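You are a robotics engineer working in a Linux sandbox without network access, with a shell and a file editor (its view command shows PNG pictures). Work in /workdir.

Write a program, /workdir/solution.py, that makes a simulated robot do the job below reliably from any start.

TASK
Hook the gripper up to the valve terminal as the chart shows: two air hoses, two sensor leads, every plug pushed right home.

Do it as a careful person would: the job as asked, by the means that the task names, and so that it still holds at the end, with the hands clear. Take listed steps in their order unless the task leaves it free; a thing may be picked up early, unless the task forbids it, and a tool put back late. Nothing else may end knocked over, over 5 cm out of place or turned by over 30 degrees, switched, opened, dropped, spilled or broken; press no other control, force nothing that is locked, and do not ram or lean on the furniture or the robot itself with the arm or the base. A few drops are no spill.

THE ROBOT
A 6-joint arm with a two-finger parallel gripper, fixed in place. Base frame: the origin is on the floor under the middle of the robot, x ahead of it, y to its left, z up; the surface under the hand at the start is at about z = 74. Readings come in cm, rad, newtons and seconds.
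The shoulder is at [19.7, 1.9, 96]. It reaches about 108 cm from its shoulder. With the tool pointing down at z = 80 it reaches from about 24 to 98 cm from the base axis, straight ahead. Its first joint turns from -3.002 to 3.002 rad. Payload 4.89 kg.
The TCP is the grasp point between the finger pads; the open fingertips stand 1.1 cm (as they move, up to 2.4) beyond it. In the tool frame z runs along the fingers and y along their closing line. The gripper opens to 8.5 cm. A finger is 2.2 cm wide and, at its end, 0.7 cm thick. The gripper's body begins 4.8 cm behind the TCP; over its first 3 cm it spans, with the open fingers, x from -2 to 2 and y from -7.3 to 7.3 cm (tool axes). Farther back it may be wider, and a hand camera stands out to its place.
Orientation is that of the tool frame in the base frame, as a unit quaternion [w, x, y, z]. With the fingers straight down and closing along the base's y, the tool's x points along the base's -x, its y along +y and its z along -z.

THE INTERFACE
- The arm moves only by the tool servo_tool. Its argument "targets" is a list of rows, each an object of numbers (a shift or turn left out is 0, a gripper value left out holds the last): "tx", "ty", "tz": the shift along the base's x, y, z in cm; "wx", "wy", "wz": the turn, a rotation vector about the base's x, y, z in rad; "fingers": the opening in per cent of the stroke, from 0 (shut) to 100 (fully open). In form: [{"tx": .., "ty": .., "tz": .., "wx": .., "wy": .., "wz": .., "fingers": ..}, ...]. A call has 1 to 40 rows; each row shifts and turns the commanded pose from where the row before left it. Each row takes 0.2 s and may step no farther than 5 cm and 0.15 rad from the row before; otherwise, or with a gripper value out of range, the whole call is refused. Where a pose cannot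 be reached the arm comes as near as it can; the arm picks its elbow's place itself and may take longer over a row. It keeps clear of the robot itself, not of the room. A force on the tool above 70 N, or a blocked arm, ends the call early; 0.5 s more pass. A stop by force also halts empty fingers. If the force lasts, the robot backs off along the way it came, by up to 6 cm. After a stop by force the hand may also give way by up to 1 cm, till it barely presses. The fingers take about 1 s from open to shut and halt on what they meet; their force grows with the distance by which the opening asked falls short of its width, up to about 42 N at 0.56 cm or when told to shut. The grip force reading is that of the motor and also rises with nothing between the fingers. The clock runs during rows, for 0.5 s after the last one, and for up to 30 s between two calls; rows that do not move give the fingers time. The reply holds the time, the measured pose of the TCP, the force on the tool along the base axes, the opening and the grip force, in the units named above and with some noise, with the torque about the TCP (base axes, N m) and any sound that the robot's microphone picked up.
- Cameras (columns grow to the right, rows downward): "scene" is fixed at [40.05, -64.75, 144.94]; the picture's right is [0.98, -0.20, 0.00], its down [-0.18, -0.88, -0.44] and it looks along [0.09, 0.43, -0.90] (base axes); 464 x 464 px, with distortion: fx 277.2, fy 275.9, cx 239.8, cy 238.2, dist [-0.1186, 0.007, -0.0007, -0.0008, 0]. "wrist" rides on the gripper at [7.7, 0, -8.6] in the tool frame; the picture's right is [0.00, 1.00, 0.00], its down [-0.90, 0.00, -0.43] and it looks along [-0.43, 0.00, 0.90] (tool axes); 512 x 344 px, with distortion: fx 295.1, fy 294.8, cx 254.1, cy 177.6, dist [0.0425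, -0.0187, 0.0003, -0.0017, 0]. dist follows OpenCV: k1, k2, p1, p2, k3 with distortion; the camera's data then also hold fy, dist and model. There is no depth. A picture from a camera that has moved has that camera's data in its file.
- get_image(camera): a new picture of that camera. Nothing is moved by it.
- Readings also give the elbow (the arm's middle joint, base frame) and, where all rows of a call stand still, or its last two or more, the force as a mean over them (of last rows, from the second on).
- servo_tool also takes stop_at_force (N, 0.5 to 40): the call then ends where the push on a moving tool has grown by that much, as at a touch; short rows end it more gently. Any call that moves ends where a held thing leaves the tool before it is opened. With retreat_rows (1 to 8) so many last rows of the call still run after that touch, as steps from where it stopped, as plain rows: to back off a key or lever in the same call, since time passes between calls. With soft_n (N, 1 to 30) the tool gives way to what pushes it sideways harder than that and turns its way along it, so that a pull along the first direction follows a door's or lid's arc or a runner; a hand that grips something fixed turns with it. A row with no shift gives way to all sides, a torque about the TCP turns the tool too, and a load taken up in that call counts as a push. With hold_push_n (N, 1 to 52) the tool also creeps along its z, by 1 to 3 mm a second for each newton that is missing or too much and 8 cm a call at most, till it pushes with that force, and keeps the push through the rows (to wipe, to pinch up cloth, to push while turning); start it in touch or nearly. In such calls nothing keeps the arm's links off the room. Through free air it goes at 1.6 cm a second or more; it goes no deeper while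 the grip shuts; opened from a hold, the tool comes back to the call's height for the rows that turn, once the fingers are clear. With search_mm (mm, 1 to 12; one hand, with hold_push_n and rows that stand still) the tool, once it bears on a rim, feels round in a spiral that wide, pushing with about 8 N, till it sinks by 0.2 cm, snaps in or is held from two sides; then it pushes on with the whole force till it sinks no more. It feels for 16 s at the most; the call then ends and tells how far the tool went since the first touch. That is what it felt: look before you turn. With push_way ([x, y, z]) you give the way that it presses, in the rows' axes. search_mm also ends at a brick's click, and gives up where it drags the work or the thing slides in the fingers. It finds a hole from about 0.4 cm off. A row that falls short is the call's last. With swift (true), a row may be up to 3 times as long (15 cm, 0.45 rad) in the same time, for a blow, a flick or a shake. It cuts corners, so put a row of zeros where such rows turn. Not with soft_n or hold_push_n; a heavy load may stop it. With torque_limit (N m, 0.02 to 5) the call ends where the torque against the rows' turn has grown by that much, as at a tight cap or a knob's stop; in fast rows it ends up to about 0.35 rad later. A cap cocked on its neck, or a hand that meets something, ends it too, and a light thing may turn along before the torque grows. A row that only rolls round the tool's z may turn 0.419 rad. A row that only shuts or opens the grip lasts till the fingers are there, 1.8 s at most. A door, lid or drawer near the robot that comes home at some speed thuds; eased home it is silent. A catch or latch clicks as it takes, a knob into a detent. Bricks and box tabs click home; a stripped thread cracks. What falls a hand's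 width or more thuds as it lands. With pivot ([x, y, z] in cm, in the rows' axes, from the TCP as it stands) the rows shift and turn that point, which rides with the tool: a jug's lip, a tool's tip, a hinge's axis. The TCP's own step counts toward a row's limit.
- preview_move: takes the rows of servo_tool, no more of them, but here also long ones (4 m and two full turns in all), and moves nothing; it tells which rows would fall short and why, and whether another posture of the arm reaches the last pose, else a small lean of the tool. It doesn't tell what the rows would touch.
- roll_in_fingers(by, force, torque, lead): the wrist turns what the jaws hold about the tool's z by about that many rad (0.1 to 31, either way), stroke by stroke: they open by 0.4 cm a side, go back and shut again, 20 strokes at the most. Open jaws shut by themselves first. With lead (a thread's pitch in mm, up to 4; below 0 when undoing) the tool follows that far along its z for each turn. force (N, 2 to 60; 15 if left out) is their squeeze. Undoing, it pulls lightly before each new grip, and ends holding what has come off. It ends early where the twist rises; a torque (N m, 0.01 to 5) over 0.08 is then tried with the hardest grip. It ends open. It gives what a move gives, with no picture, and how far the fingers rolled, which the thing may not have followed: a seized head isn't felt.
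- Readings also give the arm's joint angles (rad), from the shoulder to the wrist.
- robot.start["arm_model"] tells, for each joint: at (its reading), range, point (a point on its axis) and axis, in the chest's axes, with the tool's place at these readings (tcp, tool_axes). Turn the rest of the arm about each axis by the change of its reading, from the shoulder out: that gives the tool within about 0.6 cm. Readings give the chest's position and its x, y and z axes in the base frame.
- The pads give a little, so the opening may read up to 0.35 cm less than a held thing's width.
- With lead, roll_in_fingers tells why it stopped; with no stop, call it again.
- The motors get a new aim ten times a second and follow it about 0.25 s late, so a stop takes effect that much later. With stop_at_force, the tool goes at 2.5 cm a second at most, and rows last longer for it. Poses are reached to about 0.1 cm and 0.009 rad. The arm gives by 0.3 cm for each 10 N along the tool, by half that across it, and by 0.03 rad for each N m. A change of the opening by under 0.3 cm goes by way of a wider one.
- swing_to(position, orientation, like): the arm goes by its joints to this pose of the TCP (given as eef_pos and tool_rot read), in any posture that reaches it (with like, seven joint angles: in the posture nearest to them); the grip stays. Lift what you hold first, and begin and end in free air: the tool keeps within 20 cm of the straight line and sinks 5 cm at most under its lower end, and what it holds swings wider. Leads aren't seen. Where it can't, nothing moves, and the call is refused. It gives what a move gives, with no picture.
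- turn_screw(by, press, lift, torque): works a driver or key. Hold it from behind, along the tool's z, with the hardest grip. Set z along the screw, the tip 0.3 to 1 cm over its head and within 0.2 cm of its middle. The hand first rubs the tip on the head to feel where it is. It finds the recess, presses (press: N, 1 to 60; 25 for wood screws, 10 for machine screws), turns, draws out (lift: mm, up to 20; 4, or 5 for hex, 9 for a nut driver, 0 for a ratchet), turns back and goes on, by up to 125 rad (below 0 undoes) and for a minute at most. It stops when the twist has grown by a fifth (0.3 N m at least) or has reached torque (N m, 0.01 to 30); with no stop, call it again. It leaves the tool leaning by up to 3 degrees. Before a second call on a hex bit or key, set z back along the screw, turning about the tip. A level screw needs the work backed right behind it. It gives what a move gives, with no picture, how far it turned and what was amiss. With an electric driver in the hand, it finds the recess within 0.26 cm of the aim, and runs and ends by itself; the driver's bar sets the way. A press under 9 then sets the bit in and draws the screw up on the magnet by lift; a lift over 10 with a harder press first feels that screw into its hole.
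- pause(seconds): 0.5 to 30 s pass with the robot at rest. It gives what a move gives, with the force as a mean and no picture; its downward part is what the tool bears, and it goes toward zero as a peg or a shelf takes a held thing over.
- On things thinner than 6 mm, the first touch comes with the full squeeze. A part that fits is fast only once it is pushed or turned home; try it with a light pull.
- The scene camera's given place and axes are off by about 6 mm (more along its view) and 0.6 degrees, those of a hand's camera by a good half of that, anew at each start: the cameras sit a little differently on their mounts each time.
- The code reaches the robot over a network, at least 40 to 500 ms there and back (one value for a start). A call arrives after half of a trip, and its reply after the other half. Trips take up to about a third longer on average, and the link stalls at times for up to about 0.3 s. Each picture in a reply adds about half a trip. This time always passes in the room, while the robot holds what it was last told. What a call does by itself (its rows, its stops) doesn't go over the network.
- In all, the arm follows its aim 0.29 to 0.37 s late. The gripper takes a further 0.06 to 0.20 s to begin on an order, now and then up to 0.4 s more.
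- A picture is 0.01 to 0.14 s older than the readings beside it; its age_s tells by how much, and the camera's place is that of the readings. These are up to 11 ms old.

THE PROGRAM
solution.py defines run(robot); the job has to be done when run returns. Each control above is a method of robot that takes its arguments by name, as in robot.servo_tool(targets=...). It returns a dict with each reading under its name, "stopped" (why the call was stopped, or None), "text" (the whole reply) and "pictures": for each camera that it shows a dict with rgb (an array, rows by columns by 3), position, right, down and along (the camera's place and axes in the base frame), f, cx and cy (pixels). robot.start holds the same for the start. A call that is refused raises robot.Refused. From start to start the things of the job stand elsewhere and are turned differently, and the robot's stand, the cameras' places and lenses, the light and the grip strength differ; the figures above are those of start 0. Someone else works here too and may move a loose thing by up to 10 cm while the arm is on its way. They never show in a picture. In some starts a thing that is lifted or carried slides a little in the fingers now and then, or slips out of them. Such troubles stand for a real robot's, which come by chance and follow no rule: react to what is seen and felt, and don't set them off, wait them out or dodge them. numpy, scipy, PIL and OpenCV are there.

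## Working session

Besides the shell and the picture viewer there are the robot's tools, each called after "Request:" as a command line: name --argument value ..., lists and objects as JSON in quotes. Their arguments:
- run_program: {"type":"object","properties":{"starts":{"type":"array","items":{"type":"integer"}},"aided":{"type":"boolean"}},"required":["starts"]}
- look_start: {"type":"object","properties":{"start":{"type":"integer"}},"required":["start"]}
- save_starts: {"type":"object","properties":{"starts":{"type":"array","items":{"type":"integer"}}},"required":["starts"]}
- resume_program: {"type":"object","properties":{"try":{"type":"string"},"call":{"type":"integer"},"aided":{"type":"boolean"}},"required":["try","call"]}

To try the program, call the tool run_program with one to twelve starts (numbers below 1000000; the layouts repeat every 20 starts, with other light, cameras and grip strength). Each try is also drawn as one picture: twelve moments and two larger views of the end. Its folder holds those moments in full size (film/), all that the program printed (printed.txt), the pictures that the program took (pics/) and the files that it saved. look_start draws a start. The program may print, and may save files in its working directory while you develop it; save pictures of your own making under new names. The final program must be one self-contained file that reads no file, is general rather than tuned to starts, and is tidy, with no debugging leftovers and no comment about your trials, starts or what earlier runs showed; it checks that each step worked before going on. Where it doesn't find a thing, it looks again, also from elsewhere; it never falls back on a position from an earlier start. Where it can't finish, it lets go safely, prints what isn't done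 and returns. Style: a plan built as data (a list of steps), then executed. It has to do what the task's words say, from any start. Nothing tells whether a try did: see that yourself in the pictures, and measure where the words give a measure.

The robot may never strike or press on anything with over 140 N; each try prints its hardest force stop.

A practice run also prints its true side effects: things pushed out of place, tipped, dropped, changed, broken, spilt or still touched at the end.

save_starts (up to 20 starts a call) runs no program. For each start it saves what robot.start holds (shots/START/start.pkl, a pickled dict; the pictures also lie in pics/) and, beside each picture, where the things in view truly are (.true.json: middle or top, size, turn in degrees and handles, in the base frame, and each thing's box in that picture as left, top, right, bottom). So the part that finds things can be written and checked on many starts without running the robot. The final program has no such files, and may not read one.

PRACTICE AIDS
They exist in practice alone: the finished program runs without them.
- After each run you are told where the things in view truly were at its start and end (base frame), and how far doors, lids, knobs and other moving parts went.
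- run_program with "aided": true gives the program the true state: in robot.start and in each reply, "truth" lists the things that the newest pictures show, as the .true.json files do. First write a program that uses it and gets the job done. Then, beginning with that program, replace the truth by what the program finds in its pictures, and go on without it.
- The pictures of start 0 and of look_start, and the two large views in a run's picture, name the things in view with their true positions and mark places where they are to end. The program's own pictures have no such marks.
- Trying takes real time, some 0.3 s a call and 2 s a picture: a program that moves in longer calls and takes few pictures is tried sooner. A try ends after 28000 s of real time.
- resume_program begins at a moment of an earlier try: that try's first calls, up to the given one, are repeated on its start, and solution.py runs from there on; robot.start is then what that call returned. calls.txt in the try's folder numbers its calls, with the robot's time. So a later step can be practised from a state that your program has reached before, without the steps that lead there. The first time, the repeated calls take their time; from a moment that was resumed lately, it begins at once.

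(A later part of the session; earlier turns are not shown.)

View /workdir/v/ov0.png

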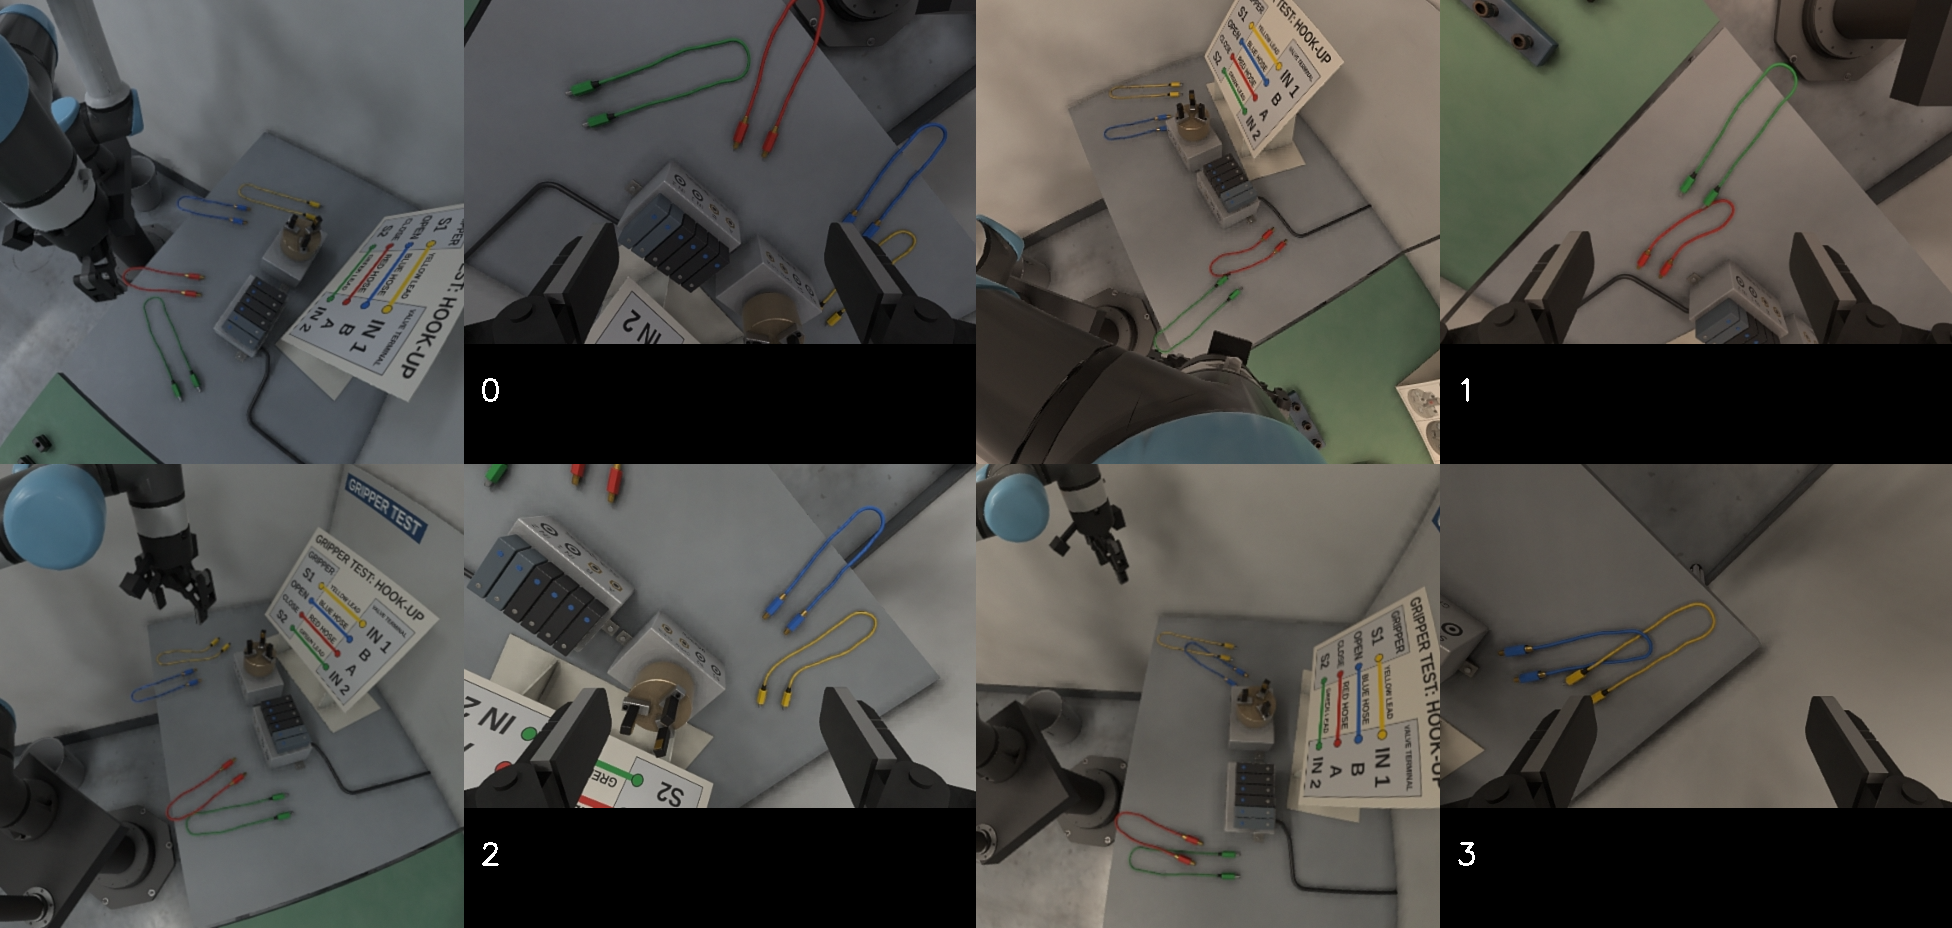

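View /workdir/v/ov4.png

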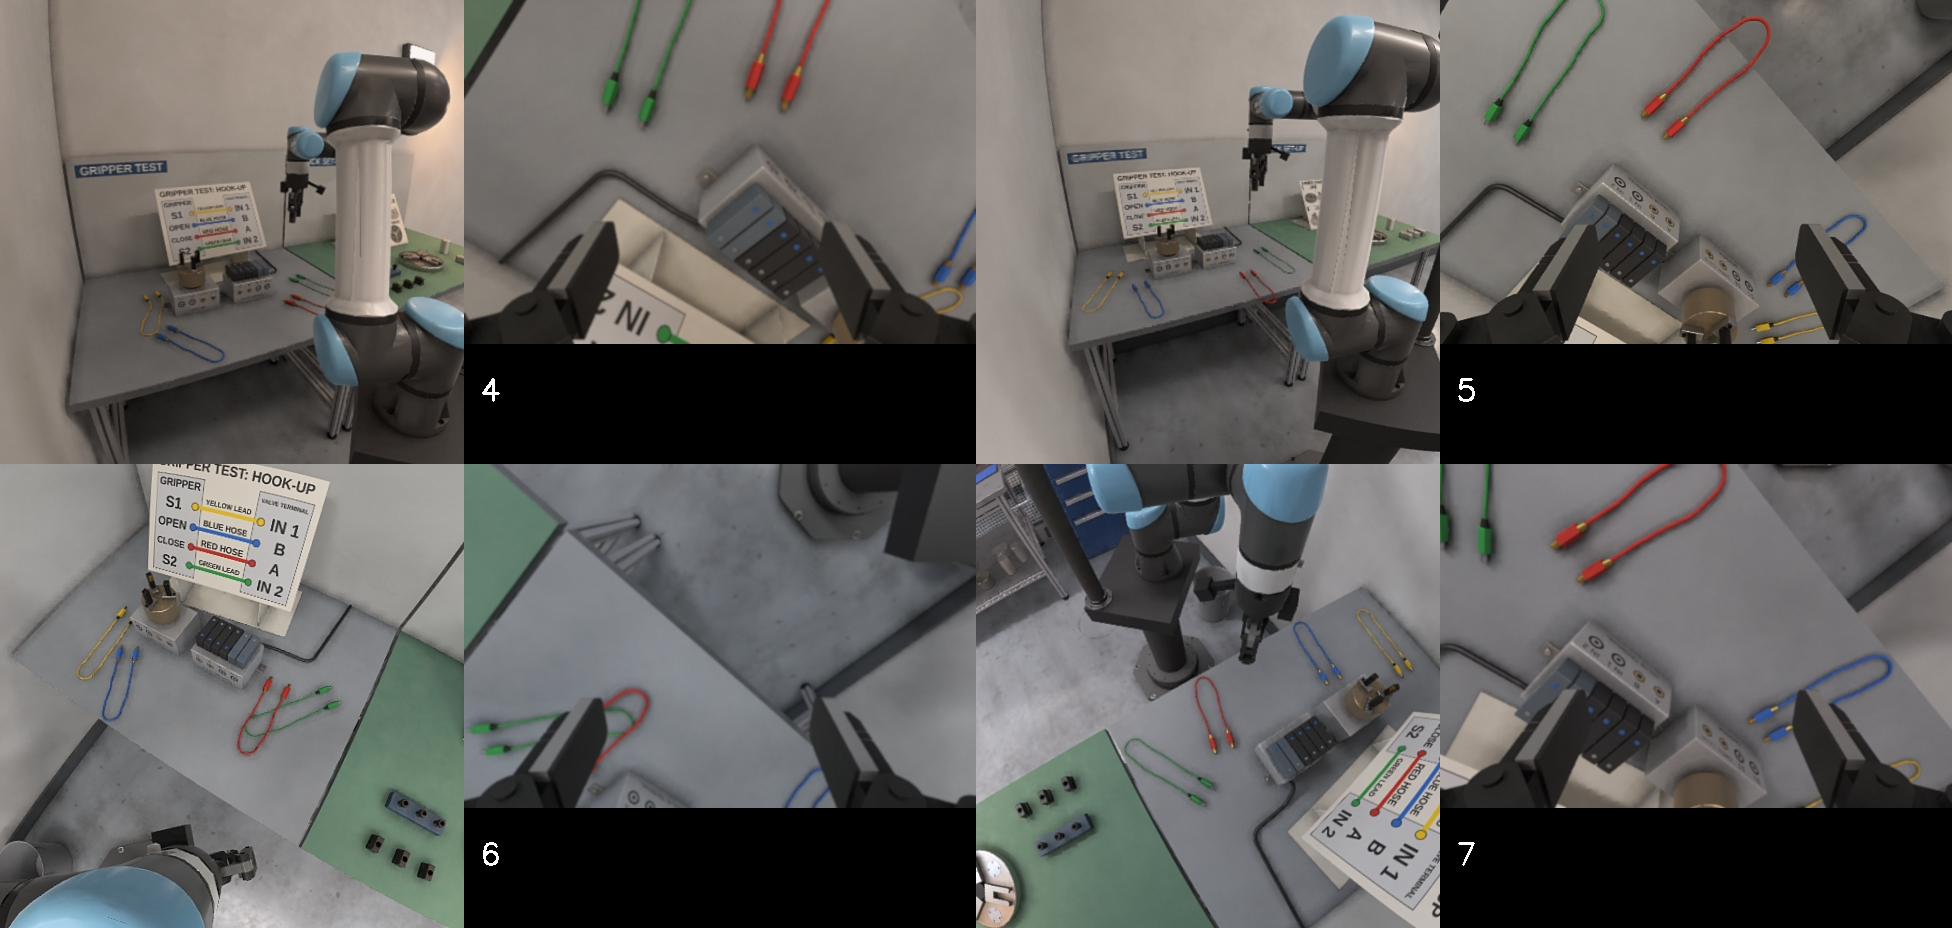

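View /workdir/v/ov8.png

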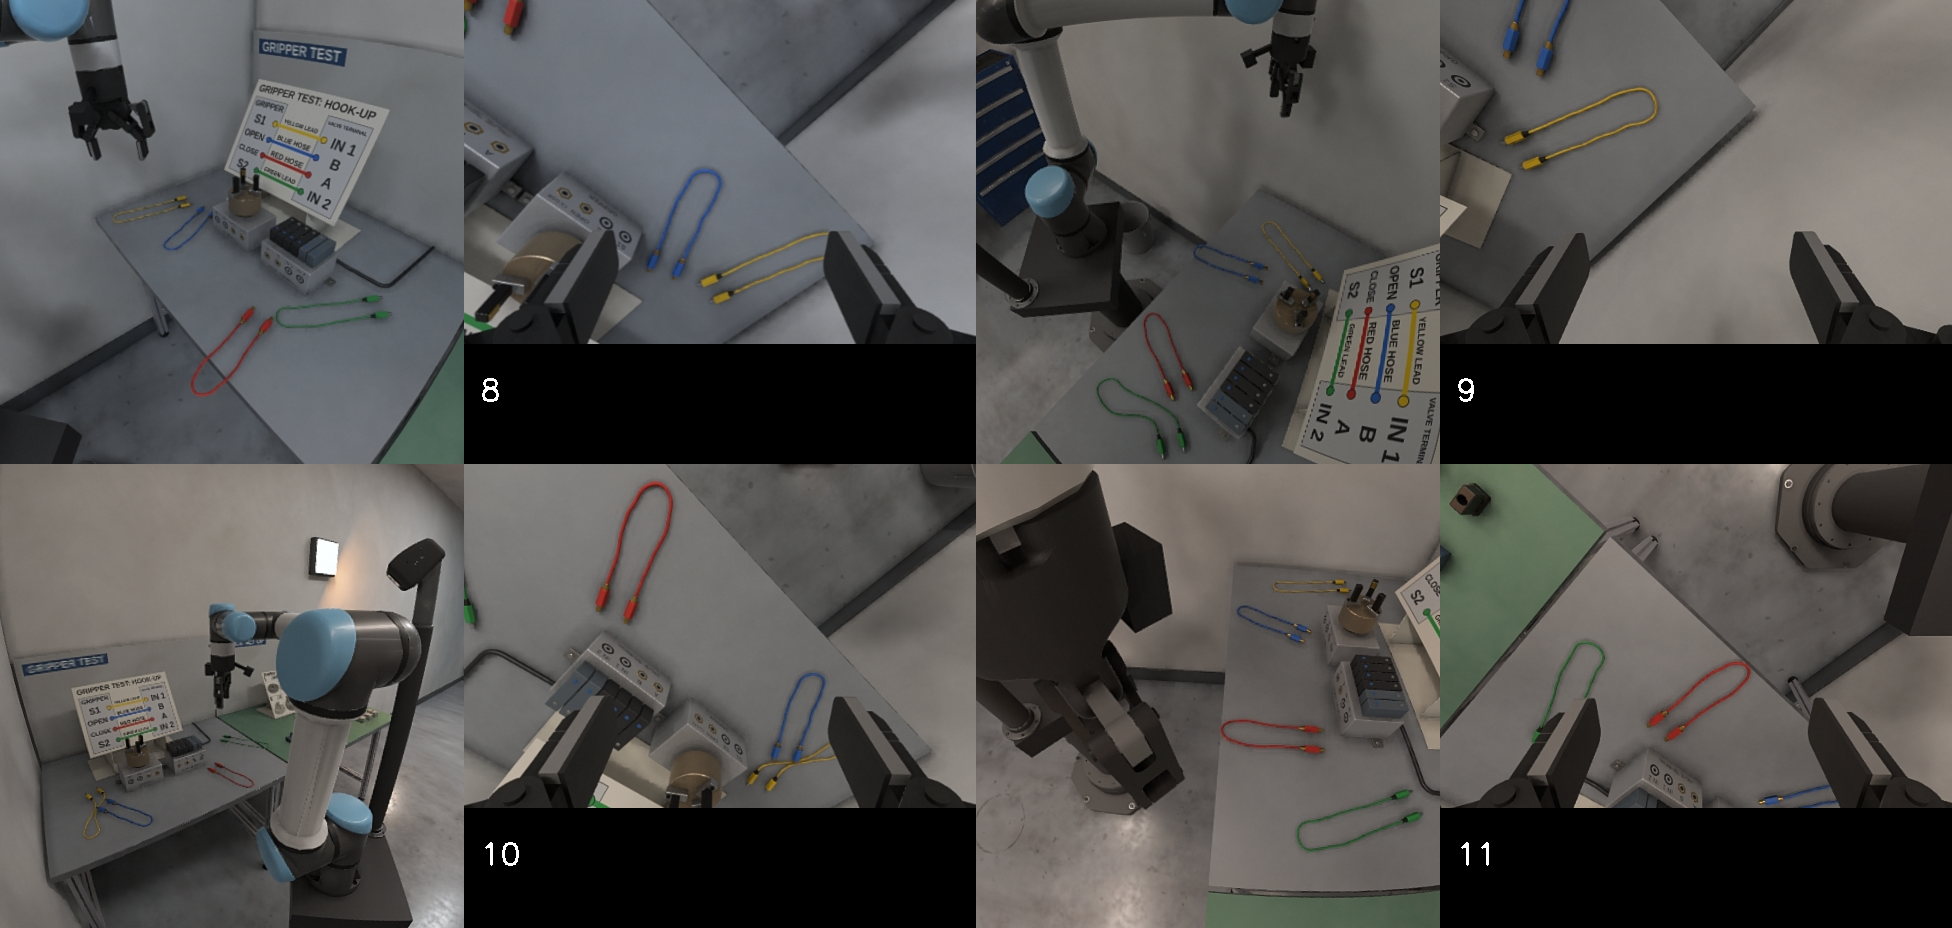

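View /workdir/v/ov12.png

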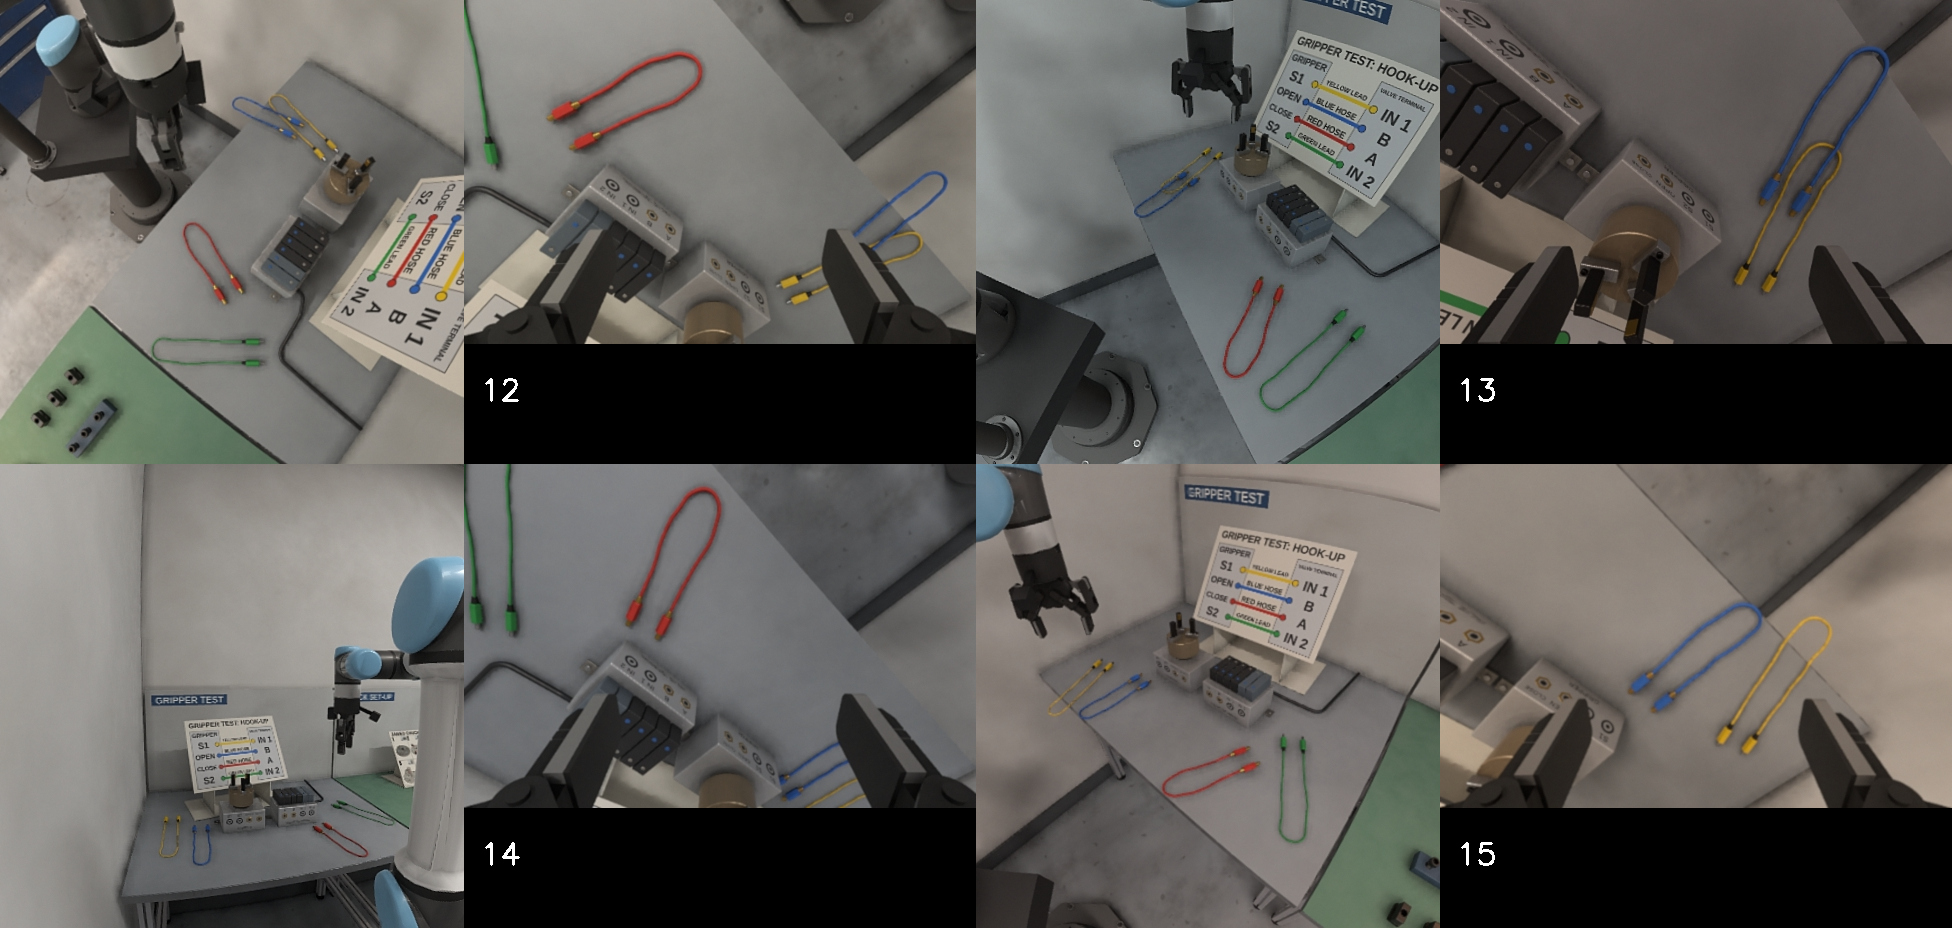

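View /workdir/v/ov16.png

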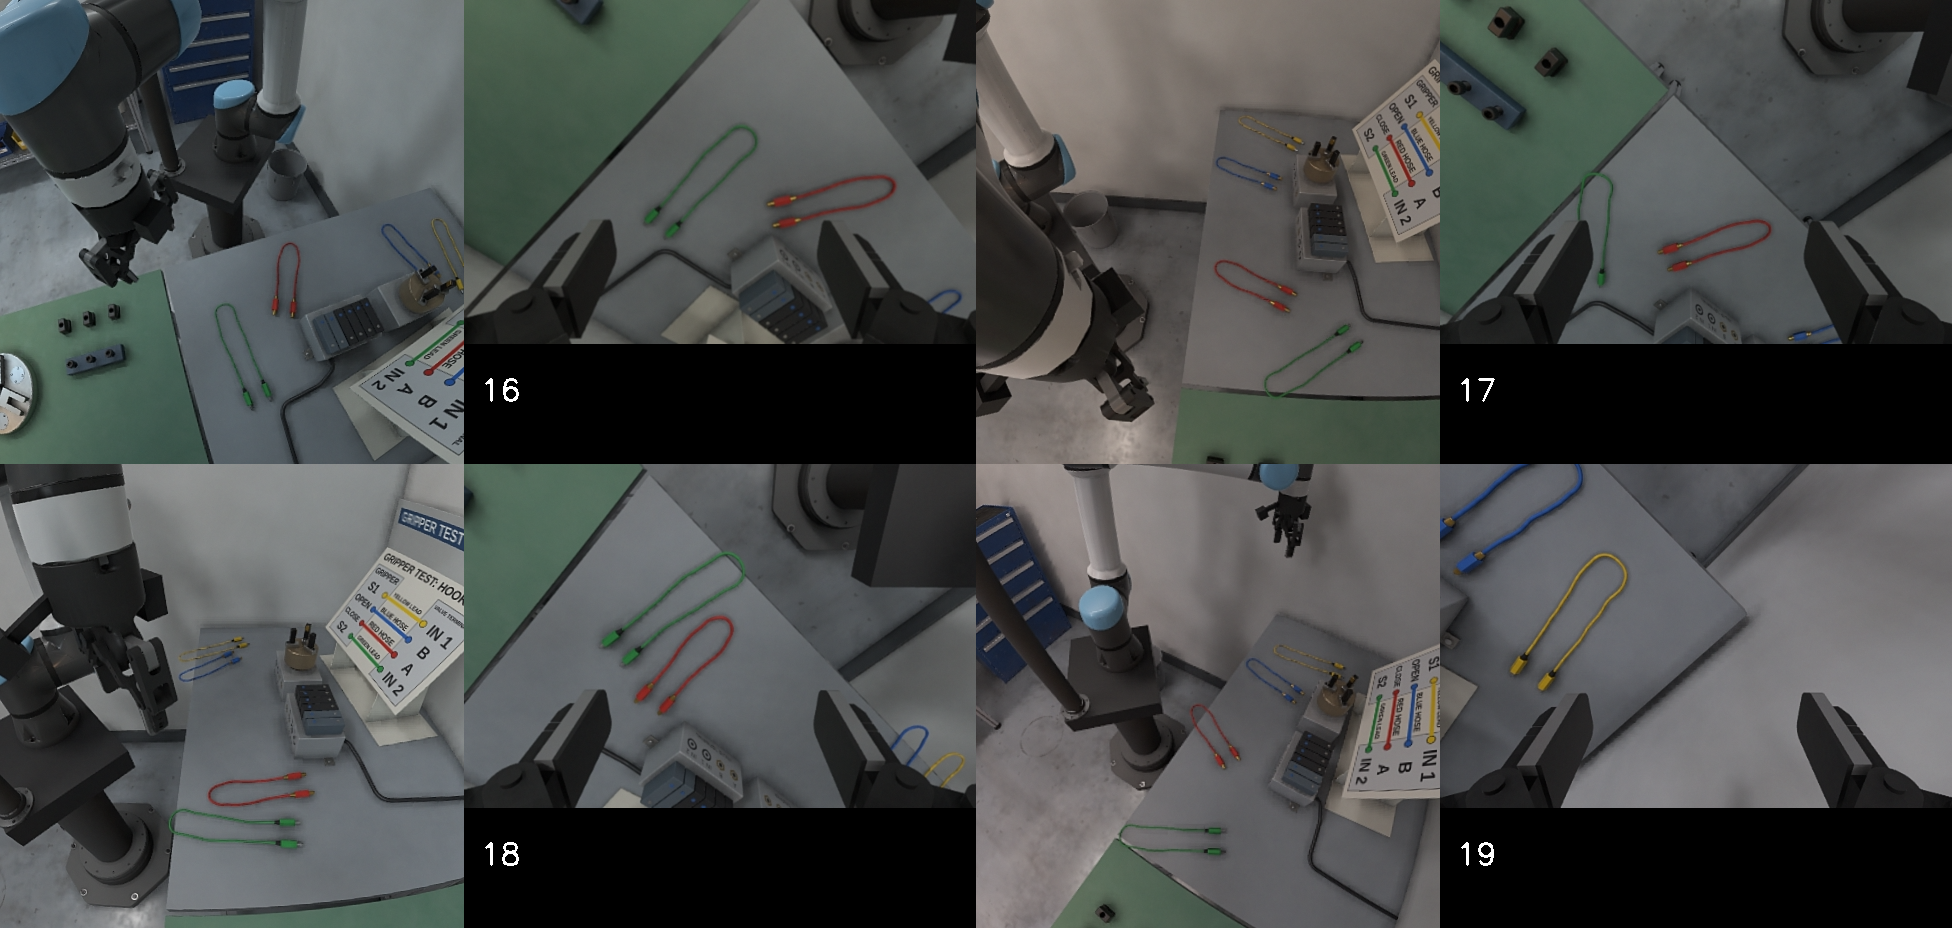

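```bash
cd /workdir; python3 -c "
import pickle,json,numpy as np
for s in range(20):
    d=pickle.load(open(f'shots/{s}/start.pkl','rb'))
    print(s,d['eef_pos'],d['tool_rot'],d['joint angles'],d['chest position'], 'sc',d['pictures']['scene']['position'],d['pictures']['scene']['f'],'wf',d['pictures']['wrist']['f'],d['pictures']['wrist']['rgb'].shape, np.round(d['pictures']['wrist']['position']-d['eef_pos'],2),d['pictures']['wrist']['along'])
    seen={}
    for c in ['scene','wrist']:
        for t in json.load(open(f'shots/{s}/pics/000_{c}.true.json'))['things']:
            if 'plug' in t['name'] or 'lead' not in t['name'] and 'hose' not in t['name']: seen[(t['name'],tuple(t['centre']))]=t
    print('   ',' | '.join(f\"{k[0][0]} {k[1]} {t.get('yaw')} {t.get('tilt')}\" for k,t in seen.items()))
"
```

```text
0 [26.01, -47.17, 109.68] [0.0, 0.0, 1.0, 0.0] [-1.435, 0.012, 0.0, 1.677, 1.689, 1.571, -1.435] [0.01, -0.01, 96.0] sc [ 40.05 -64.75 144.94] 277.2 wf 295.1 (344, 512, 3) [-7.6  -0.05  8.58] [ 4.302e-01  9.000e-04 -9.027e-01]
    y (72.4, -23.4, 74.6) -121.0 90 | y (69.9, -27.5, 74.6) -121.0 90 | b (50.2, -20.5, 74.7) -115.0 90 | b (48.2, -24.9, 74.7) -115.0 90 | r (33.4, -39.5, 74.7) -108.0 90 | r (31.9, -44.1, 74.7) -108.0 90 | g (30.0, -65.4, 74.6) -163.0 90 | g (25.4, -66.8, 74.6) -163.0 90
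1 [16.29, -51.25, 110.67] [0.0, 0.0, 1.0, 0.0] [-1.632, 0.035, 0.0, 1.628, 1.663, 1.571, -1.632] [0.0, -0.01, 95.99] sc [ 22.16 -49.95 144.91] 269.0 wf 295.1 (344, 512, 3) [-7.76  0.04  8.6 ] [ 0.4314 -0.0013 -0.9022]
    y (94.9, -13.1, 74.6) -163.0 90 | y (90.3, -14.5, 74.6) -163.0 90 | b (79.4, -14.2, 74.7) -151.0 90 | b (75.2, -16.5, 74.7) -151.0 90 | r (49.2, -56.7, 74.7) -119.0 90 | r (46.9, -60.9, 74.7) -119.0 90 | g (33.4, -48.3, 74.6) -122.0 90 | g (30.8, -52.4, 74.6) -122.0 90 | t (2.1, -64.3, 75.4) -49.0 0 | k (8.8, -73.2, 76.5) -135.0 0 | k (5.3, -76.7, 76.5) -135.0 0
2 [52.36, -20.04, 112.9] [0.0, 0.0, 1.0, 0.0] [-0.677, -0.012, 0.0, 1.618, 1.606, 1.571, -0.677] [0.0, -0.01, 96.0] sc [ 22.28 -49.85 144.98] 276.3 wf 295.1 (344, 512, 3) [-7.64 -0.04  8.61] [ 0.4289  0.0014 -0.9033]
    y (79.8, -6.9, 74.6) -97.0 90 | y (79.2, -11.6, 74.6) -97.0 90 | b (63.9, -6.9, 74.7) -127.0 90 | b (61.0, -10.7, 74.7) -127.0 90 | r (43.0, -34.2, 74.7) -112.0 90 | r (40.9, -38.6, 74.7) -114.0 90 | g (41.8, -49.9, 74.6) -138.0 90 | g (38.1, -53.1, 74.6) -138.0 90
3 [55.87, 4.53, 106.27] [0.0, 0.0, 1.0, 0.0] [-0.18, -0.003, 0.0, 1.78, 1.777, 1.571, -0.18] [0.01, -0.01, 96.0] sc [ 40.17 -49.82 144.94] 267.9 wf 295.1 (344, 512, 3) [-7.67  0.07  8.58] [ 4.303e-01  4.000e-04 -9.027e-01]
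    y (77.7, -12.1, 74.6) -147.0 90 | y (73.7, -14.8, 74.7) -147.0 89 | b (73.6, -21.8, 74.7) -167.0 90 | b (68.9, -22.8, 74.7) -171.0 90 | r (32.9, -48.1, 74.7) -151.0 90 | r (28.7, -50.4, 74.7) -152.0 89 | g (37.4, -56.3, 74.6) -133.0 90 | g (34.1, -59.8, 74.6) -133.0 90
4 [41.3, -49.29, 103.68] [0.0, 0.0, 1.0, 0.0] [-1.173, 0.262, 0.0, 1.545, 1.806, 1.571, -1.173] [-0.01, 0.02, 96.0] sc [ 22.21  49.49 129.29] 293.3 wf 295.1 (344, 512, 3) [-7.68  0.06  8.58] [ 4.305e-01 -7.000e-04 -9.026e-01]
    y (86.9, -28.5, 74.6) -118.0 90 | b (70.2, -7.7, 74.7) -99.0 90 | b (69.5, -12.4, 74.7) -99.0 90 | r (39.7, -40.4, 74.7) -107.0 90 | r (38.3, -45.0, 74.7) -107.0 90 | g (42.4, -58.6, 74.6) -116.0 90 | g (40.3, -63.0, 74.6) -116.0 90 | h (76.4, -54.1, 92.8) -130.0 0
5 [42.78, -37.52, 111.84] [0.0, 0.0, 1.0, 0.0] [-1.052, 0.04, 0.0, 1.592, 1.632, 1.571, -1.052] [0.0, 0.0, 96.0] sc [ 22.2   49.5  129.24] 269.0 wf 295.1 (344, 512, 3) [-7.72  0.01  8.61] [ 4.291e-01 -3.000e-04 -9.033e-01]
    y (98.5, -21.3, 74.6) -162.0 90 | y (93.9, -22.8, 74.6) -162.0 90 | b (82.6, -17.2, 74.7) -127.0 90 | b (79.7, -21.0, 74.7) -127.0 90 | r (48.0, -40.9, 74.7) -138.0 90 | r (44.5, -44.1, 74.7) -138.0 90 | g (48.8, -65.4, 74.6) -132.0 90 | g (45.5, -69.0, 74.6) -132.0 90
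6 [18.25, -43.14, 104.02] [0.0, 0.0, 1.0, 0.0] [-1.597, -0.12, 0.0, 1.948, 1.827, 1.571, -1.597] [0.0, -0.0, 95.99] sc [ 22.21 -50.05 144.93] 290.1 wf 295.1 (344, 512, 3) [-7.65 -0.04  8.62] [ 4.290e-01  4.000e-04 -9.033e-01]
    y (88.4, -28.9, 74.6) -130.0 90 | b (73.7, -27.2, 74.7) -109.0 90 | b (72.1, -31.8, 74.7) -109.0 90 | r (53.9, -65.5, 74.7) -131.0 90 | r (50.7, -69.6, 74.7) -132.0 90 | g (48.8, -80.0, 74.6) -171.0 90 | g (44.1, -80.7, 74.6) -171.0 90
7 [39.95, -37.3, 104.01] [0.0, 0.0, 1.0, 0.0] [-1.101, 0.017, 0.0, 1.819, 1.836, 1.571, -1.101] [0.01, -0.01, 96.01] sc [ 39.95 -64.8  144.92] 269.1 wf 295.1 (344, 512, 3) [-7.75  0.06  8.57] [ 4.304e-01 -5.000e-04 -9.027e-01]
    y (91.1, -14.8, 74.6) -142.0 90 | y (87.3, -17.7, 74.6) -142.0 90 | b (67.3, -23.2, 74.7) -144.0 90 | b (63.5, -26.0, 74.7) -144.0 90 | r (40.4, -50.0, 74.7) -150.0 90 | r (36.3, -52.4, 74.7) -150.0 90 | g (37.1, -62.5, 74.6) -108.0 90 | g (35.6, -67.1, 74.6) -108.0 90
8 [54.06, -23.6, 107.61] [0.0, 0.0, 1.0, -0.001] [-0.709, 0.075, 0.0, 1.665, 1.74, 1.571, -0.709] [-0.01, 0.0, 95.98] sc [  5.45 -49.97 129.09] 296.1 wf 295.1 (344, 512, 3) [-7.73  0.    8.6 ] [ 0.4311 -0.001  -0.9024]
    y (91.3, -23.1, 74.6) -152.0 90 | y (87.1, -25.4, 74.6) -152.0 90 | b (84.4, -30.9, 74.7) -113.0 90 | b (82.5, -35.3, 74.7) -113.0 90 | r (44.2, -48.7, 74.7) -122.0 90 | r (41.6, -52.8, 74.7) -122.0 90 | g (50.4, -78.2, 74.6) -170.0 90 | g (45.7, -79.1, 74.6) -170.0 90
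9 [62.67, 7.84, 112.9] [0.0, 0.0, 1.0, 0.0] [-0.099, 0.152, 0.0, 1.443, 1.593, 1.571, -0.099] [-0.02, -0.0, 95.98] sc [ 40.04 -49.68 144.98] 266.5 wf 295.1 (344, 512, 3) [-7.65  0.06  8.6 ] [ 4.302e-01 -2.000e-04 -9.027e-01]
    y (74.2, -19.6, 74.6) -159.0 90 | y (69.7, -21.3, 74.6) -159.0 90 | b (57.7, -13.8, 74.7) -121.0 90 | b (55.3, -18.0, 74.7) -120.0 90 | r (34.5, -42.1, 74.7) -159.0 90 | r (30.0, -43.8, 74.7) -159.0 90 | g (32.1, -54.8, 74.6) -170.0 90 | g (27.3, -55.7, 74.6) -170.0 90
10 [41.16, -31.1, 113.88] [0.0, 0.0, 1.0, 0.0] [-1.014, -0.099, 0.0, 1.676, 1.576, 1.571, -1.014] [-0.02, 0.01, 95.99] sc [ 22.09  49.46 145.26] 272.5 wf 295.1 (344, 512, 3) [-7.7   0.08  8.61] [ 4.311e-01 -4.000e-04 -9.023e-01]
    y (92.6, -19.4, 74.6) -115.0 90 | y (90.5, -23.7, 74.6) -115.0 90 | b (83.4, -14.4, 74.7) -99.0 90 | b (82.6, -19.1, 74.7) -99.0 90 | r (50.4, -46.4, 74.7) -117.0 90 | r (48.3, -50.7, 74.7) -117.0 90 | g (51.3, -73.2, 74.6) -98.0 90
11 [6.1, -52.17, 110.82] [0.0, 0.0, 1.0, 0.0] [-1.829, 0.031, 0.0, 1.627, 1.658, 1.571, -1.829] [0.0, 0.01, 96.0] sc [  5.2  -64.76 128.98] 275.5 wf 295.1 (344, 512, 3) [-7.74  0.09  8.59] [ 4.301e-01  6.000e-04 -9.028e-01]
    y (93.0, -27.6, 74.6) -128.0 90 | y (90.0, -31.4, 74.6) -128.0 90 | b (63.5, -34.5, 74.7) -163.0 90 | b (58.9, -35.8, 74.7) -163.0 90 | r (39.6, -56.6, 74.7) -138.0 90 | r (36.1, -59.8, 74.7) -138.0 90 | g (42.5, -79.0, 74.6) -118.0 90 | g (40.2, -83.2, 74.6) -118.0 90
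12 [33.61, -38.2, 107.62] [0.0, 0.0, 1.0, 0.0] [-1.232, -0.082, 0.0, 1.82, 1.738, 1.571, -1.232] [-0.01, 0.0, 96.01] sc [ 40.01 -64.86 144.9 ] 284.6 wf 295.1 (344, 512, 3) [-7.73  0.07  8.59] [ 4.304e-01  4.000e-04 -9.026e-01]
    y (71.6, -22.7, 74.6) -150.0 90 | y (67.4, -25.1, 74.6) -150.0 90 | b (62.9, -13.7, 74.7) -128.0 89 | b (59.9, -17.4, 74.7) -130.0 90 | r (39.9, -57.6, 74.7) -154.0 90 | r (35.6, -59.7, 74.7) -154.0 90 | g (42.0, -71.5, 74.6) -98.0 90 | g (41.3, -76.2, 74.6) -98.0 90
13 [53.94, -32.64, 103.49] [0.0, 0.0, 1.0, 0.0] [-0.831, 0.202, 0.0, 1.625, 1.827, 1.571, -0.831] [0.01, -0.01, 96.0] sc [  5.35 -49.89 129.01] 271.8 wf 295.1 (344, 512, 3) [-7.62 -0.01  8.57] [ 4.298e-01 -5.000e-04 -9.030e-01]
    y (82.7, -20.8, 74.6) -109.0 90 | y (81.1, -25.3, 74.6) -109.0 90 | b (67.5, -18.0, 74.7) -112.0 88 | b (65.6, -22.4, 74.7) -113.0 90 | r (36.6, -48.9, 74.7) -98.0 90 | r (35.9, -53.7, 74.7) -98.0 90 | g (34.6, -67.3, 74.6) -125.0 90 | g (31.9, -71.3, 74.6) -125.0 90 | h (77.8, -58.2, 92.8) -123.0 0
14 [41.59, -36.5, 108.65] [0.0, 0.0, 1.0, 0.0] [-1.065, 0.009, 0.0, 1.707, 1.716, 1.571, -1.065] [-0.01, -0.0, 96.02] sc [ 22.32  49.51 129.42] 282.4 wf 295.1 (344, 512, 3) [-7.62 -0.03  8.6 ] [ 4.303e-01 -4.000e-04 -9.028e-01]
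    b (89.4, -21.4, 74.7) -138.0 90 | b (85.9, -24.7, 74.7) -138.0 90 | r (51.7, -45.3, 74.7) -119.0 90 | r (49.4, -49.5, 74.7) -119.0 90 | g (51.0, -68.0, 74.6) -104.0 90 | g (49.8, -72.6, 74.6) -104.0 90
15 [52.21, -25.19, 103.9] [0.0, 0.0, 1.0, 0.0] [-0.756, 0.072, 0.0, 1.765, 1.836, 1.571, -0.756] [-0.0, -0.0, 95.99] sc [  5.42 -50.03 129.06] 276.1 wf 295.1 (344, 512, 3) [-7.67 -0.06  8.6 ] [ 4.303e-01  4.000e-04 -9.027e-01]
    y (81.8, -16.1, 74.6) -116.0 90 | y (79.7, -20.4, 74.6) -116.0 90 | b (72.9, -30.3, 74.7) -137.0 90 | b (69.4, -33.5, 74.7) -137.0 90 | r (43.3, -59.1, 74.7) -160.0 90 | r (38.8, -60.7, 74.7) -160.0 90 | g (45.2, -70.1, 74.6) -104.0 90 | g (44.0, -74.7, 74.6) -104.0 90
16 [20.59, -54.69, 111.91] [0.0, 0.0, 1.0, 0.0] [-1.548, 0.138, 0.0, 1.484, 1.621, 1.571, -1.548] [-0.0, -0.0, 96.02] sc [ 39.87 -64.75 144.96] 270.5 wf 295.1 (344, 512, 3) [-7.7  -0.07  8.61] [ 4.288e-01 -8.000e-04 -9.034e-01]
    y (92.7, -12.0, 74.6) -149.0 90 | y (88.5, -14.4, 74.6) -149.0 90 | b (79.7, -13.1, 74.7) -123.0 90 | r (44.3, -41.9, 74.7) -163.0 90 | r (39.7, -43.3, 74.7) -163.0 90 | g (46.2, -63.2, 74.6) -131.0 90 | g (43.1, -66.8, 74.6) -131.0 90 | k (8.8, -73.2, 76.5) -135.0 0 | t (2.1, -64.3, 75.4) -49.0 0 | k (5.3, -76.7, 76.5) -135.0 0
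17 [16.05, -54.19, 112.83] [0.0, 0.0, 1.0, 0.0] [-1.634, 0.101, 0.0, 1.503, 1.602, 1.571, -1.632] [0.01, 0.02, 96.0] sc [ 22.19 -64.77 144.97] 285.0 wf 295.1 (344, 512, 3) [-7.75  0.    8.6 ] [ 4.306e-01 -6.000e-04 -9.025e-01]
    y (95.8, -21.1, 74.6) -168.0 90 | y (91.2, -22.2, 74.6) -168.0 90 | b (76.7, -27.9, 74.7) -157.0 90 | b (72.2, -29.8, 74.7) -157.0 90 | r (51.4, -57.4, 74.7) -158.0 90 | r (47.0, -59.1, 74.7) -158.0 90 | g (54.8, -73.5, 74.6) -101.0 90 | g (53.8, -78.3, 74.6) -101.0 90 | t (12.7, -75.0, 75.4) -49.0 0
18 [13.74, -41.85, 109.48] [0.0, 0.0, 1.0, 0.0] [-1.709, -0.204, 0.0, 1.876, 1.672, 1.571, -1.709] [-0.02, 0.0, 96.0] sc [  5.32 -64.71 129.4 ] 278.6 wf 295.1 (344, 512, 3) [-7.6   0.04  8.58] [ 4.300e-01  2.000e-04 -9.028e-01]
    y (74.8, -0.5, 74.6) -112.0 90 | y (73.0, -4.9, 74.6) -112.0 90 | b (64.8, -5.0, 74.7) -100.0 90 | b (63.9, -9.7, 74.7) -100.0 90 | r (39.6, -50.9, 74.7) -128.0 90 | r (37.0, -54.8, 74.7) -131.0 90 | g (29.7, -56.2, 74.6) -138.0 90 | g (26.4, -59.0, 74.6) -142.0 90
19 [60.57, 6.55, 107.31] [0.0, 0.0, 1.0, 0.0] [-0.126, 0.11, 0.0, 1.632, 1.744, 1.571, -0.126] [-0.01, 0.01, 95.99] sc [ 22.07 -64.7  144.97] 266.4 wf 295.1 (344, 512, 3) [-7.74 -0.02  8.6 ] [ 4.308e-01 -1.000e-04 -9.025e-01]
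    y (79.7, -17.9, 74.6) -131.0 90 | y (76.6, -21.6, 74.6) -131.0 90 | b (60.6, -24.0, 74.7) -150.0 90 | b (56.4, -26.4, 74.7) -150.0 90 | r (34.1, -40.0, 74.7) -164.0 90 | r (29.5, -41.3, 74.7) -164.0 90 | g (23.9, -58.8, 74.6) -106.0 90 | g (22.6, -63.4, 74.6) -106.0 90
```

Request:
look_start --start 14

```text
t: 0.0
eef_pos: [41.59, -36.5, 108.65]
tool_rot: [0.0, 0.0, 1.0, 0.0]
force: [0.3, -1.1, -0.6]
wrist_torque: [0.01, -0.01, -0.03]
grip_width: 8.54
grip_force: 0.2
joint angles: [-1.065, 0.009, 0.0, 1.707, 1.716, 1.571, -1.065]
elbow: [6.67, 0.16, 138.73]
chest position: [-0.01, -0.0, 96.02]
chest axes: [[1.0, 0.0, 0.0], [0.0, 1.0, 0.0], [0.0, 0.0, 1.0]]
pictures: runs/002_start14/pics/000_scene.png, runs/002_start14/pics/000_wrist.png
```

View /workdir/runs/002_start14/pics/000_scene.png

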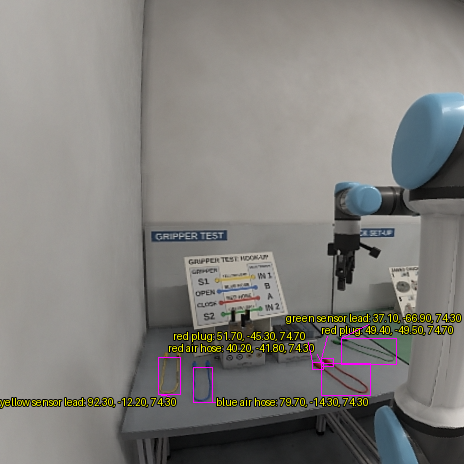

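```bash
cd /workdir; ls -R runs; python3 -c "
import json
for s in [4,13]:
  for c in ['scene','wrist']:
    for t in json.load(open(f'shots/{s}/pics/000_{c}.true.json'))['things']:
        if not any(k in t['name'] for k in ['plug','lead','hose']): print(s,c,t)
"
```

```text
runs:
002_start14

runs/002_start14:
pics

runs/002_start14/pics:
000_scene.json
000_scene.png
000_wrist.json
000_wrist.png
4 scene {'name': 'hook-up chart', 'centre': [76.4, -54.1, 92.8], 'size': [42.0, 19.3, 37.5], 'yaw': -130.0, 'tilt': 0, 'foot_top_z': [74.0, 111.5], 'box': [154, 182, 267, 285]}
4 wrist {'name': 'hook-up chart', 'centre': [76.4, -54.1, 92.8], 'size': [42.0, 19.3, 37.5], 'yaw': -130.0, 'tilt': 0, 'foot_top_z': [74.0, 111.5], 'box': [109, 198, 348, 358]}
13 scene {'name': 'hook-up chart', 'centre': [77.8, -58.2, 92.8], 'size': [42.0, 19.3, 37.5], 'yaw': -123.0, 'tilt': 0, 'foot_top_z': [74.0, 111.5], 'box': [275, 28, 491, 238]}
13 wrist {'name': 'hook-up chart', 'centre': [77.8, -58.2, 92.8], 'size': [42.0, 19.3, 37.5], 'yaw': -123.0, 'tilt': 0, 'foot_top_z': [74.0, 111.5], 'box': [-15, 154, 234, 359]}
```

```bash
cd /workdir; mkdir -p dev; cat > dev/lib.py <<'EOF'
import numpy as np, cv2, pickle, json
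from scipy.spatial.transform import Rotation as Rot
def K(p): return np.array([[p['f'],0,p['cx']],[0,p.get('fy',p['f']),p['cy']],[0,0,1.]])
def RC(p): return np.array([p['right'],p['down'],p['along']],float)
def proj(p,X):
    X=np.atleast_2d(np.array(X,float)); c=(X-np.array(p['position']))@RC(p).T
    return cv2.projectPoints(c,np.zeros(3),np.zeros(3),K(p),np.array(p['dist'],float))[0][:,0]
def ray(p,uv):
    uv=np.atleast_2d(np.array(uv,float)); n=cv2.undistortPoints(uv[:,None],K(p),np.array(p['dist'],float))[:,0]
    d=np.c_[n,np.ones(len(n))]@RC(p); return d/np.linalg.norm(d,axis=1)[:,None]
def onz(p,uv,z):
    d=ray(p,uv); o=np.array(p['position']); return o+d*((z-o[2])/d[:,2])[:,None]
def tri(ps,uvs):
    A=np.zeros((3,3));b=np.zeros(3)
    for p,uv in zip(ps,uvs):
        d=ray(p,uv)[0]; M=np.eye(3)-np.outer(d,d); A+=M; b+=M@np.array(p['position'])
    X=np.linalg.solve(A,b); return X,[np.round(proj(p,X)[0]-uv,1) for p,uv in zip(ps,uvs)]
def loadpic(path):
    p=json.load(open(path.replace('.png','.json'))); p['rgb']=cv2.imread(path)[...,::-1].copy()
    for k in ['position','right','down','along','dist']: p[k]=np.array(p[k],float)
    return p
def start(s): return pickle.load(open(f'/workdir/shots/{s}/start.pkl','rb'))
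EOF
cd dev; python3 -c "
from lib import *
d=start(0);w=d['pictures']['wrist'];s=d['pictures']['scene']
print(onz(w,[[216,181],[234,194],[251,207],[266,219],[302,263],[335,288]],77.5))
for i in range(20):
    d=start(i);w=d['pictures']['wrist']; print(i,d['pictures']['wrist']['dist'],w['cx'],w['cy'],d['arm_model']['point'][0])
"
```

```text
[[ 38.41417381 -53.03230407  77.5       ]
 [ 40.69132113 -50.33480298  77.5       ]
 [ 43.0690078  -47.67425079  77.5       ]
 [ 45.35605655 -45.22496338  77.5       ]
 [ 54.56701821 -38.69856049  77.5       ]
 [ 60.43126087 -32.2153117   77.5       ]]
0 [ 0.0425 -0.0187  0.0003 -0.0017  0.    ] 254.1 177.6 [6.0, 0.0, 0.0]
1 [ 0.0425 -0.0187  0.0003 -0.0017  0.    ] 254.1 177.6 [6.0, 0.0, 0.0]
2 [ 0.0425 -0.0187  0.0003 -0.0017  0.    ] 254.1 177.6 [6.0, 0.0, 0.0]
3 [ 0.0425 -0.0187  0.0003 -0.0017  0.    ] 254.1 177.6 [6.0, 0.0, 0.0]
4 [ 0.0425 -0.0187  0.0003 -0.0017  0.    ] 254.1 177.6 [6.0, 0.0, 0.0]
5 [ 0.0425 -0.0187  0.0003 -0.0017  0.    ] 254.1 177.6 [6.0, 0.0, 0.0]
6 [ 0.0425 -0.0187  0.0003 -0.0017  0.    ] 254.1 177.6 [6.0, 0.0, 0.0]
7 [ 0.0425 -0.0187  0.0003 -0.0017  0.    ] 254.1 177.6 [6.0, 0.0, 0.0]
8 [ 0.0425 -0.0187  0.0003 -0.0017  0.    ] 254.1 177.6 [6.0, 0.0, 0.0]
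9 [ 0.0425 -0.0187  0.0003 -0.0017  0.    ] 254.1 177.6 [6.0, 0.0, 0.0]
10 [ 0.0425 -0.0187  0.0003 -0.0017  0.    ] 254.1 177.6 [6.0, 0.0, 0.0]
11 [ 0.0425 -0.0187  0.0003 -0.0017  0.    ] 254.1 177.6 [6.0, 0.0, 0.0]
12 [ 0.0425 -0.0187  0.0003 -0.0017  0.    ] 254.1 177.6 [6.0, 0.0, 0.0]
13 [ 0.0425 -0.0187  0.0003 -0.0017  0.    ] 254.1 177.6 [6.0, 0.0, 0.0]
14 [ 0.0425 -0.0187  0.0003 -0.0017  0.    ] 254.1 177.6 [6.0, 0.0, 0.0]
15 [ 0.0425 -0.0187  0.0003 -0.0017  0.    ] 254.1 177.6 [6.0, 0.0, 0.0]
16 [ 0.0425 -0.0187  0.0003 -0.0017  0.    ] 254.1 177.6 [6.0, 0.0, 0.0]
17 [ 0.0425 -0.0187  0.0003 -0.0017  0.    ] 254.1 177.6 [6.0, 0.0, 0.0]
18 [ 0.0425 -0.0187  0.0003 -0.0017  0.    ] 254.1 177.6 [6.0, 0.0, 0.0]
19 [ 0.0425 -0.0187  0.0003 -0.0017  0.    ] 254.1 177.6 [6.0, 0.0, 0.0]
```

```bash
cd /workdir; cat > solution.py <<'EOF'
import numpy as np, pickle
from scipy.spatial.transform import Rotation as Rot
def pose(h,t):
    h,t=np.radians(h),np.radians(t)
    R=np.array([[-np.cos(t),0,np.sin(t)],[0,1,0],[-np.sin(t),0,-np.cos(t)]])
    return Rot.from_euler('z',h).as_matrix()@R
def run(robot):
    st={'r':robot.start}
    def cur():
        q=st['r']['tool_rot']; return np.array(st['r']['eef_pos']),Rot.from_quat([q[1],q[2],q[3],q[0]]).as_matrix()
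    def go(p,R,f=None):
        p0,R0=cur(); d=np.array(p)-p0; w=Rot.from_matrix(R@R0.T).as_rotvec()
        n=int(max(np.linalg.norm(d)/4,np.linalg.norm(w)/.12))+1
        row=dict(zip(['tx','ty','tz','wx','wy','wz'],map(float,np.r_[d,w]/n)))
        if f is not None: row['fingers']=f
        st['r']=robot.servo_tool(targets=[row]*n+[{}]*2)
        print(st['r']['text'], list(st['r'].get('pictures',{}).keys()))
    def pic():
        r=robot.get_image(camera='wrist'); print('PIC',r['text'], list(r.keys()))
    a=np.array([np.cos(np.radians(-41)),np.sin(np.radians(-41)),0]); l=np.array([-a[1],a[0],0]); z=np.array([0,0,1.])
    T=np.array([42,-49,74.]); G=np.array([57,-35.5,74.])
    M=(T+G)/2
    go(M-a*18+z*40,pose(-41,0)); pic()
    go(M-a*18+z*18,pose(-41,20)); pic()
    go(T-a*8+z*8,pose(-41,20)); pic()
    go(T-a*5+z*4,pose(-41,20)); pic()
    go(T-a*7+z*7+l*3,pose(-66,20)); pic()
    go(G-a*8+z*8,pose(-41,20)); pic()
    go(G-a*5+z*4,pose(-41,20)); pic()
    go(G-a*7+z*7-l*3,pose(-16,20)); pic()
    go([33.4,-39.5,82],pose(-18,0)); pic()
    go([33.4,-39.5,78],pose(-18,0)); pic()
    go([33.4,-41.5,78],pose(-90,20)); pic()
    go([33.4,-41.5,90],pose(-90,0))
    go([28,-66,82],pose(-73,0)); pic()
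    go([28,-66,78],pose(-73,0)); pic()
    go([28,-66,78],pose(-150,20)); pic()
    go([28,-66,90],pose(-73,0),0); pic()
    robot.get_image(camera='scene')
EOF
```

```text
(no output)
```

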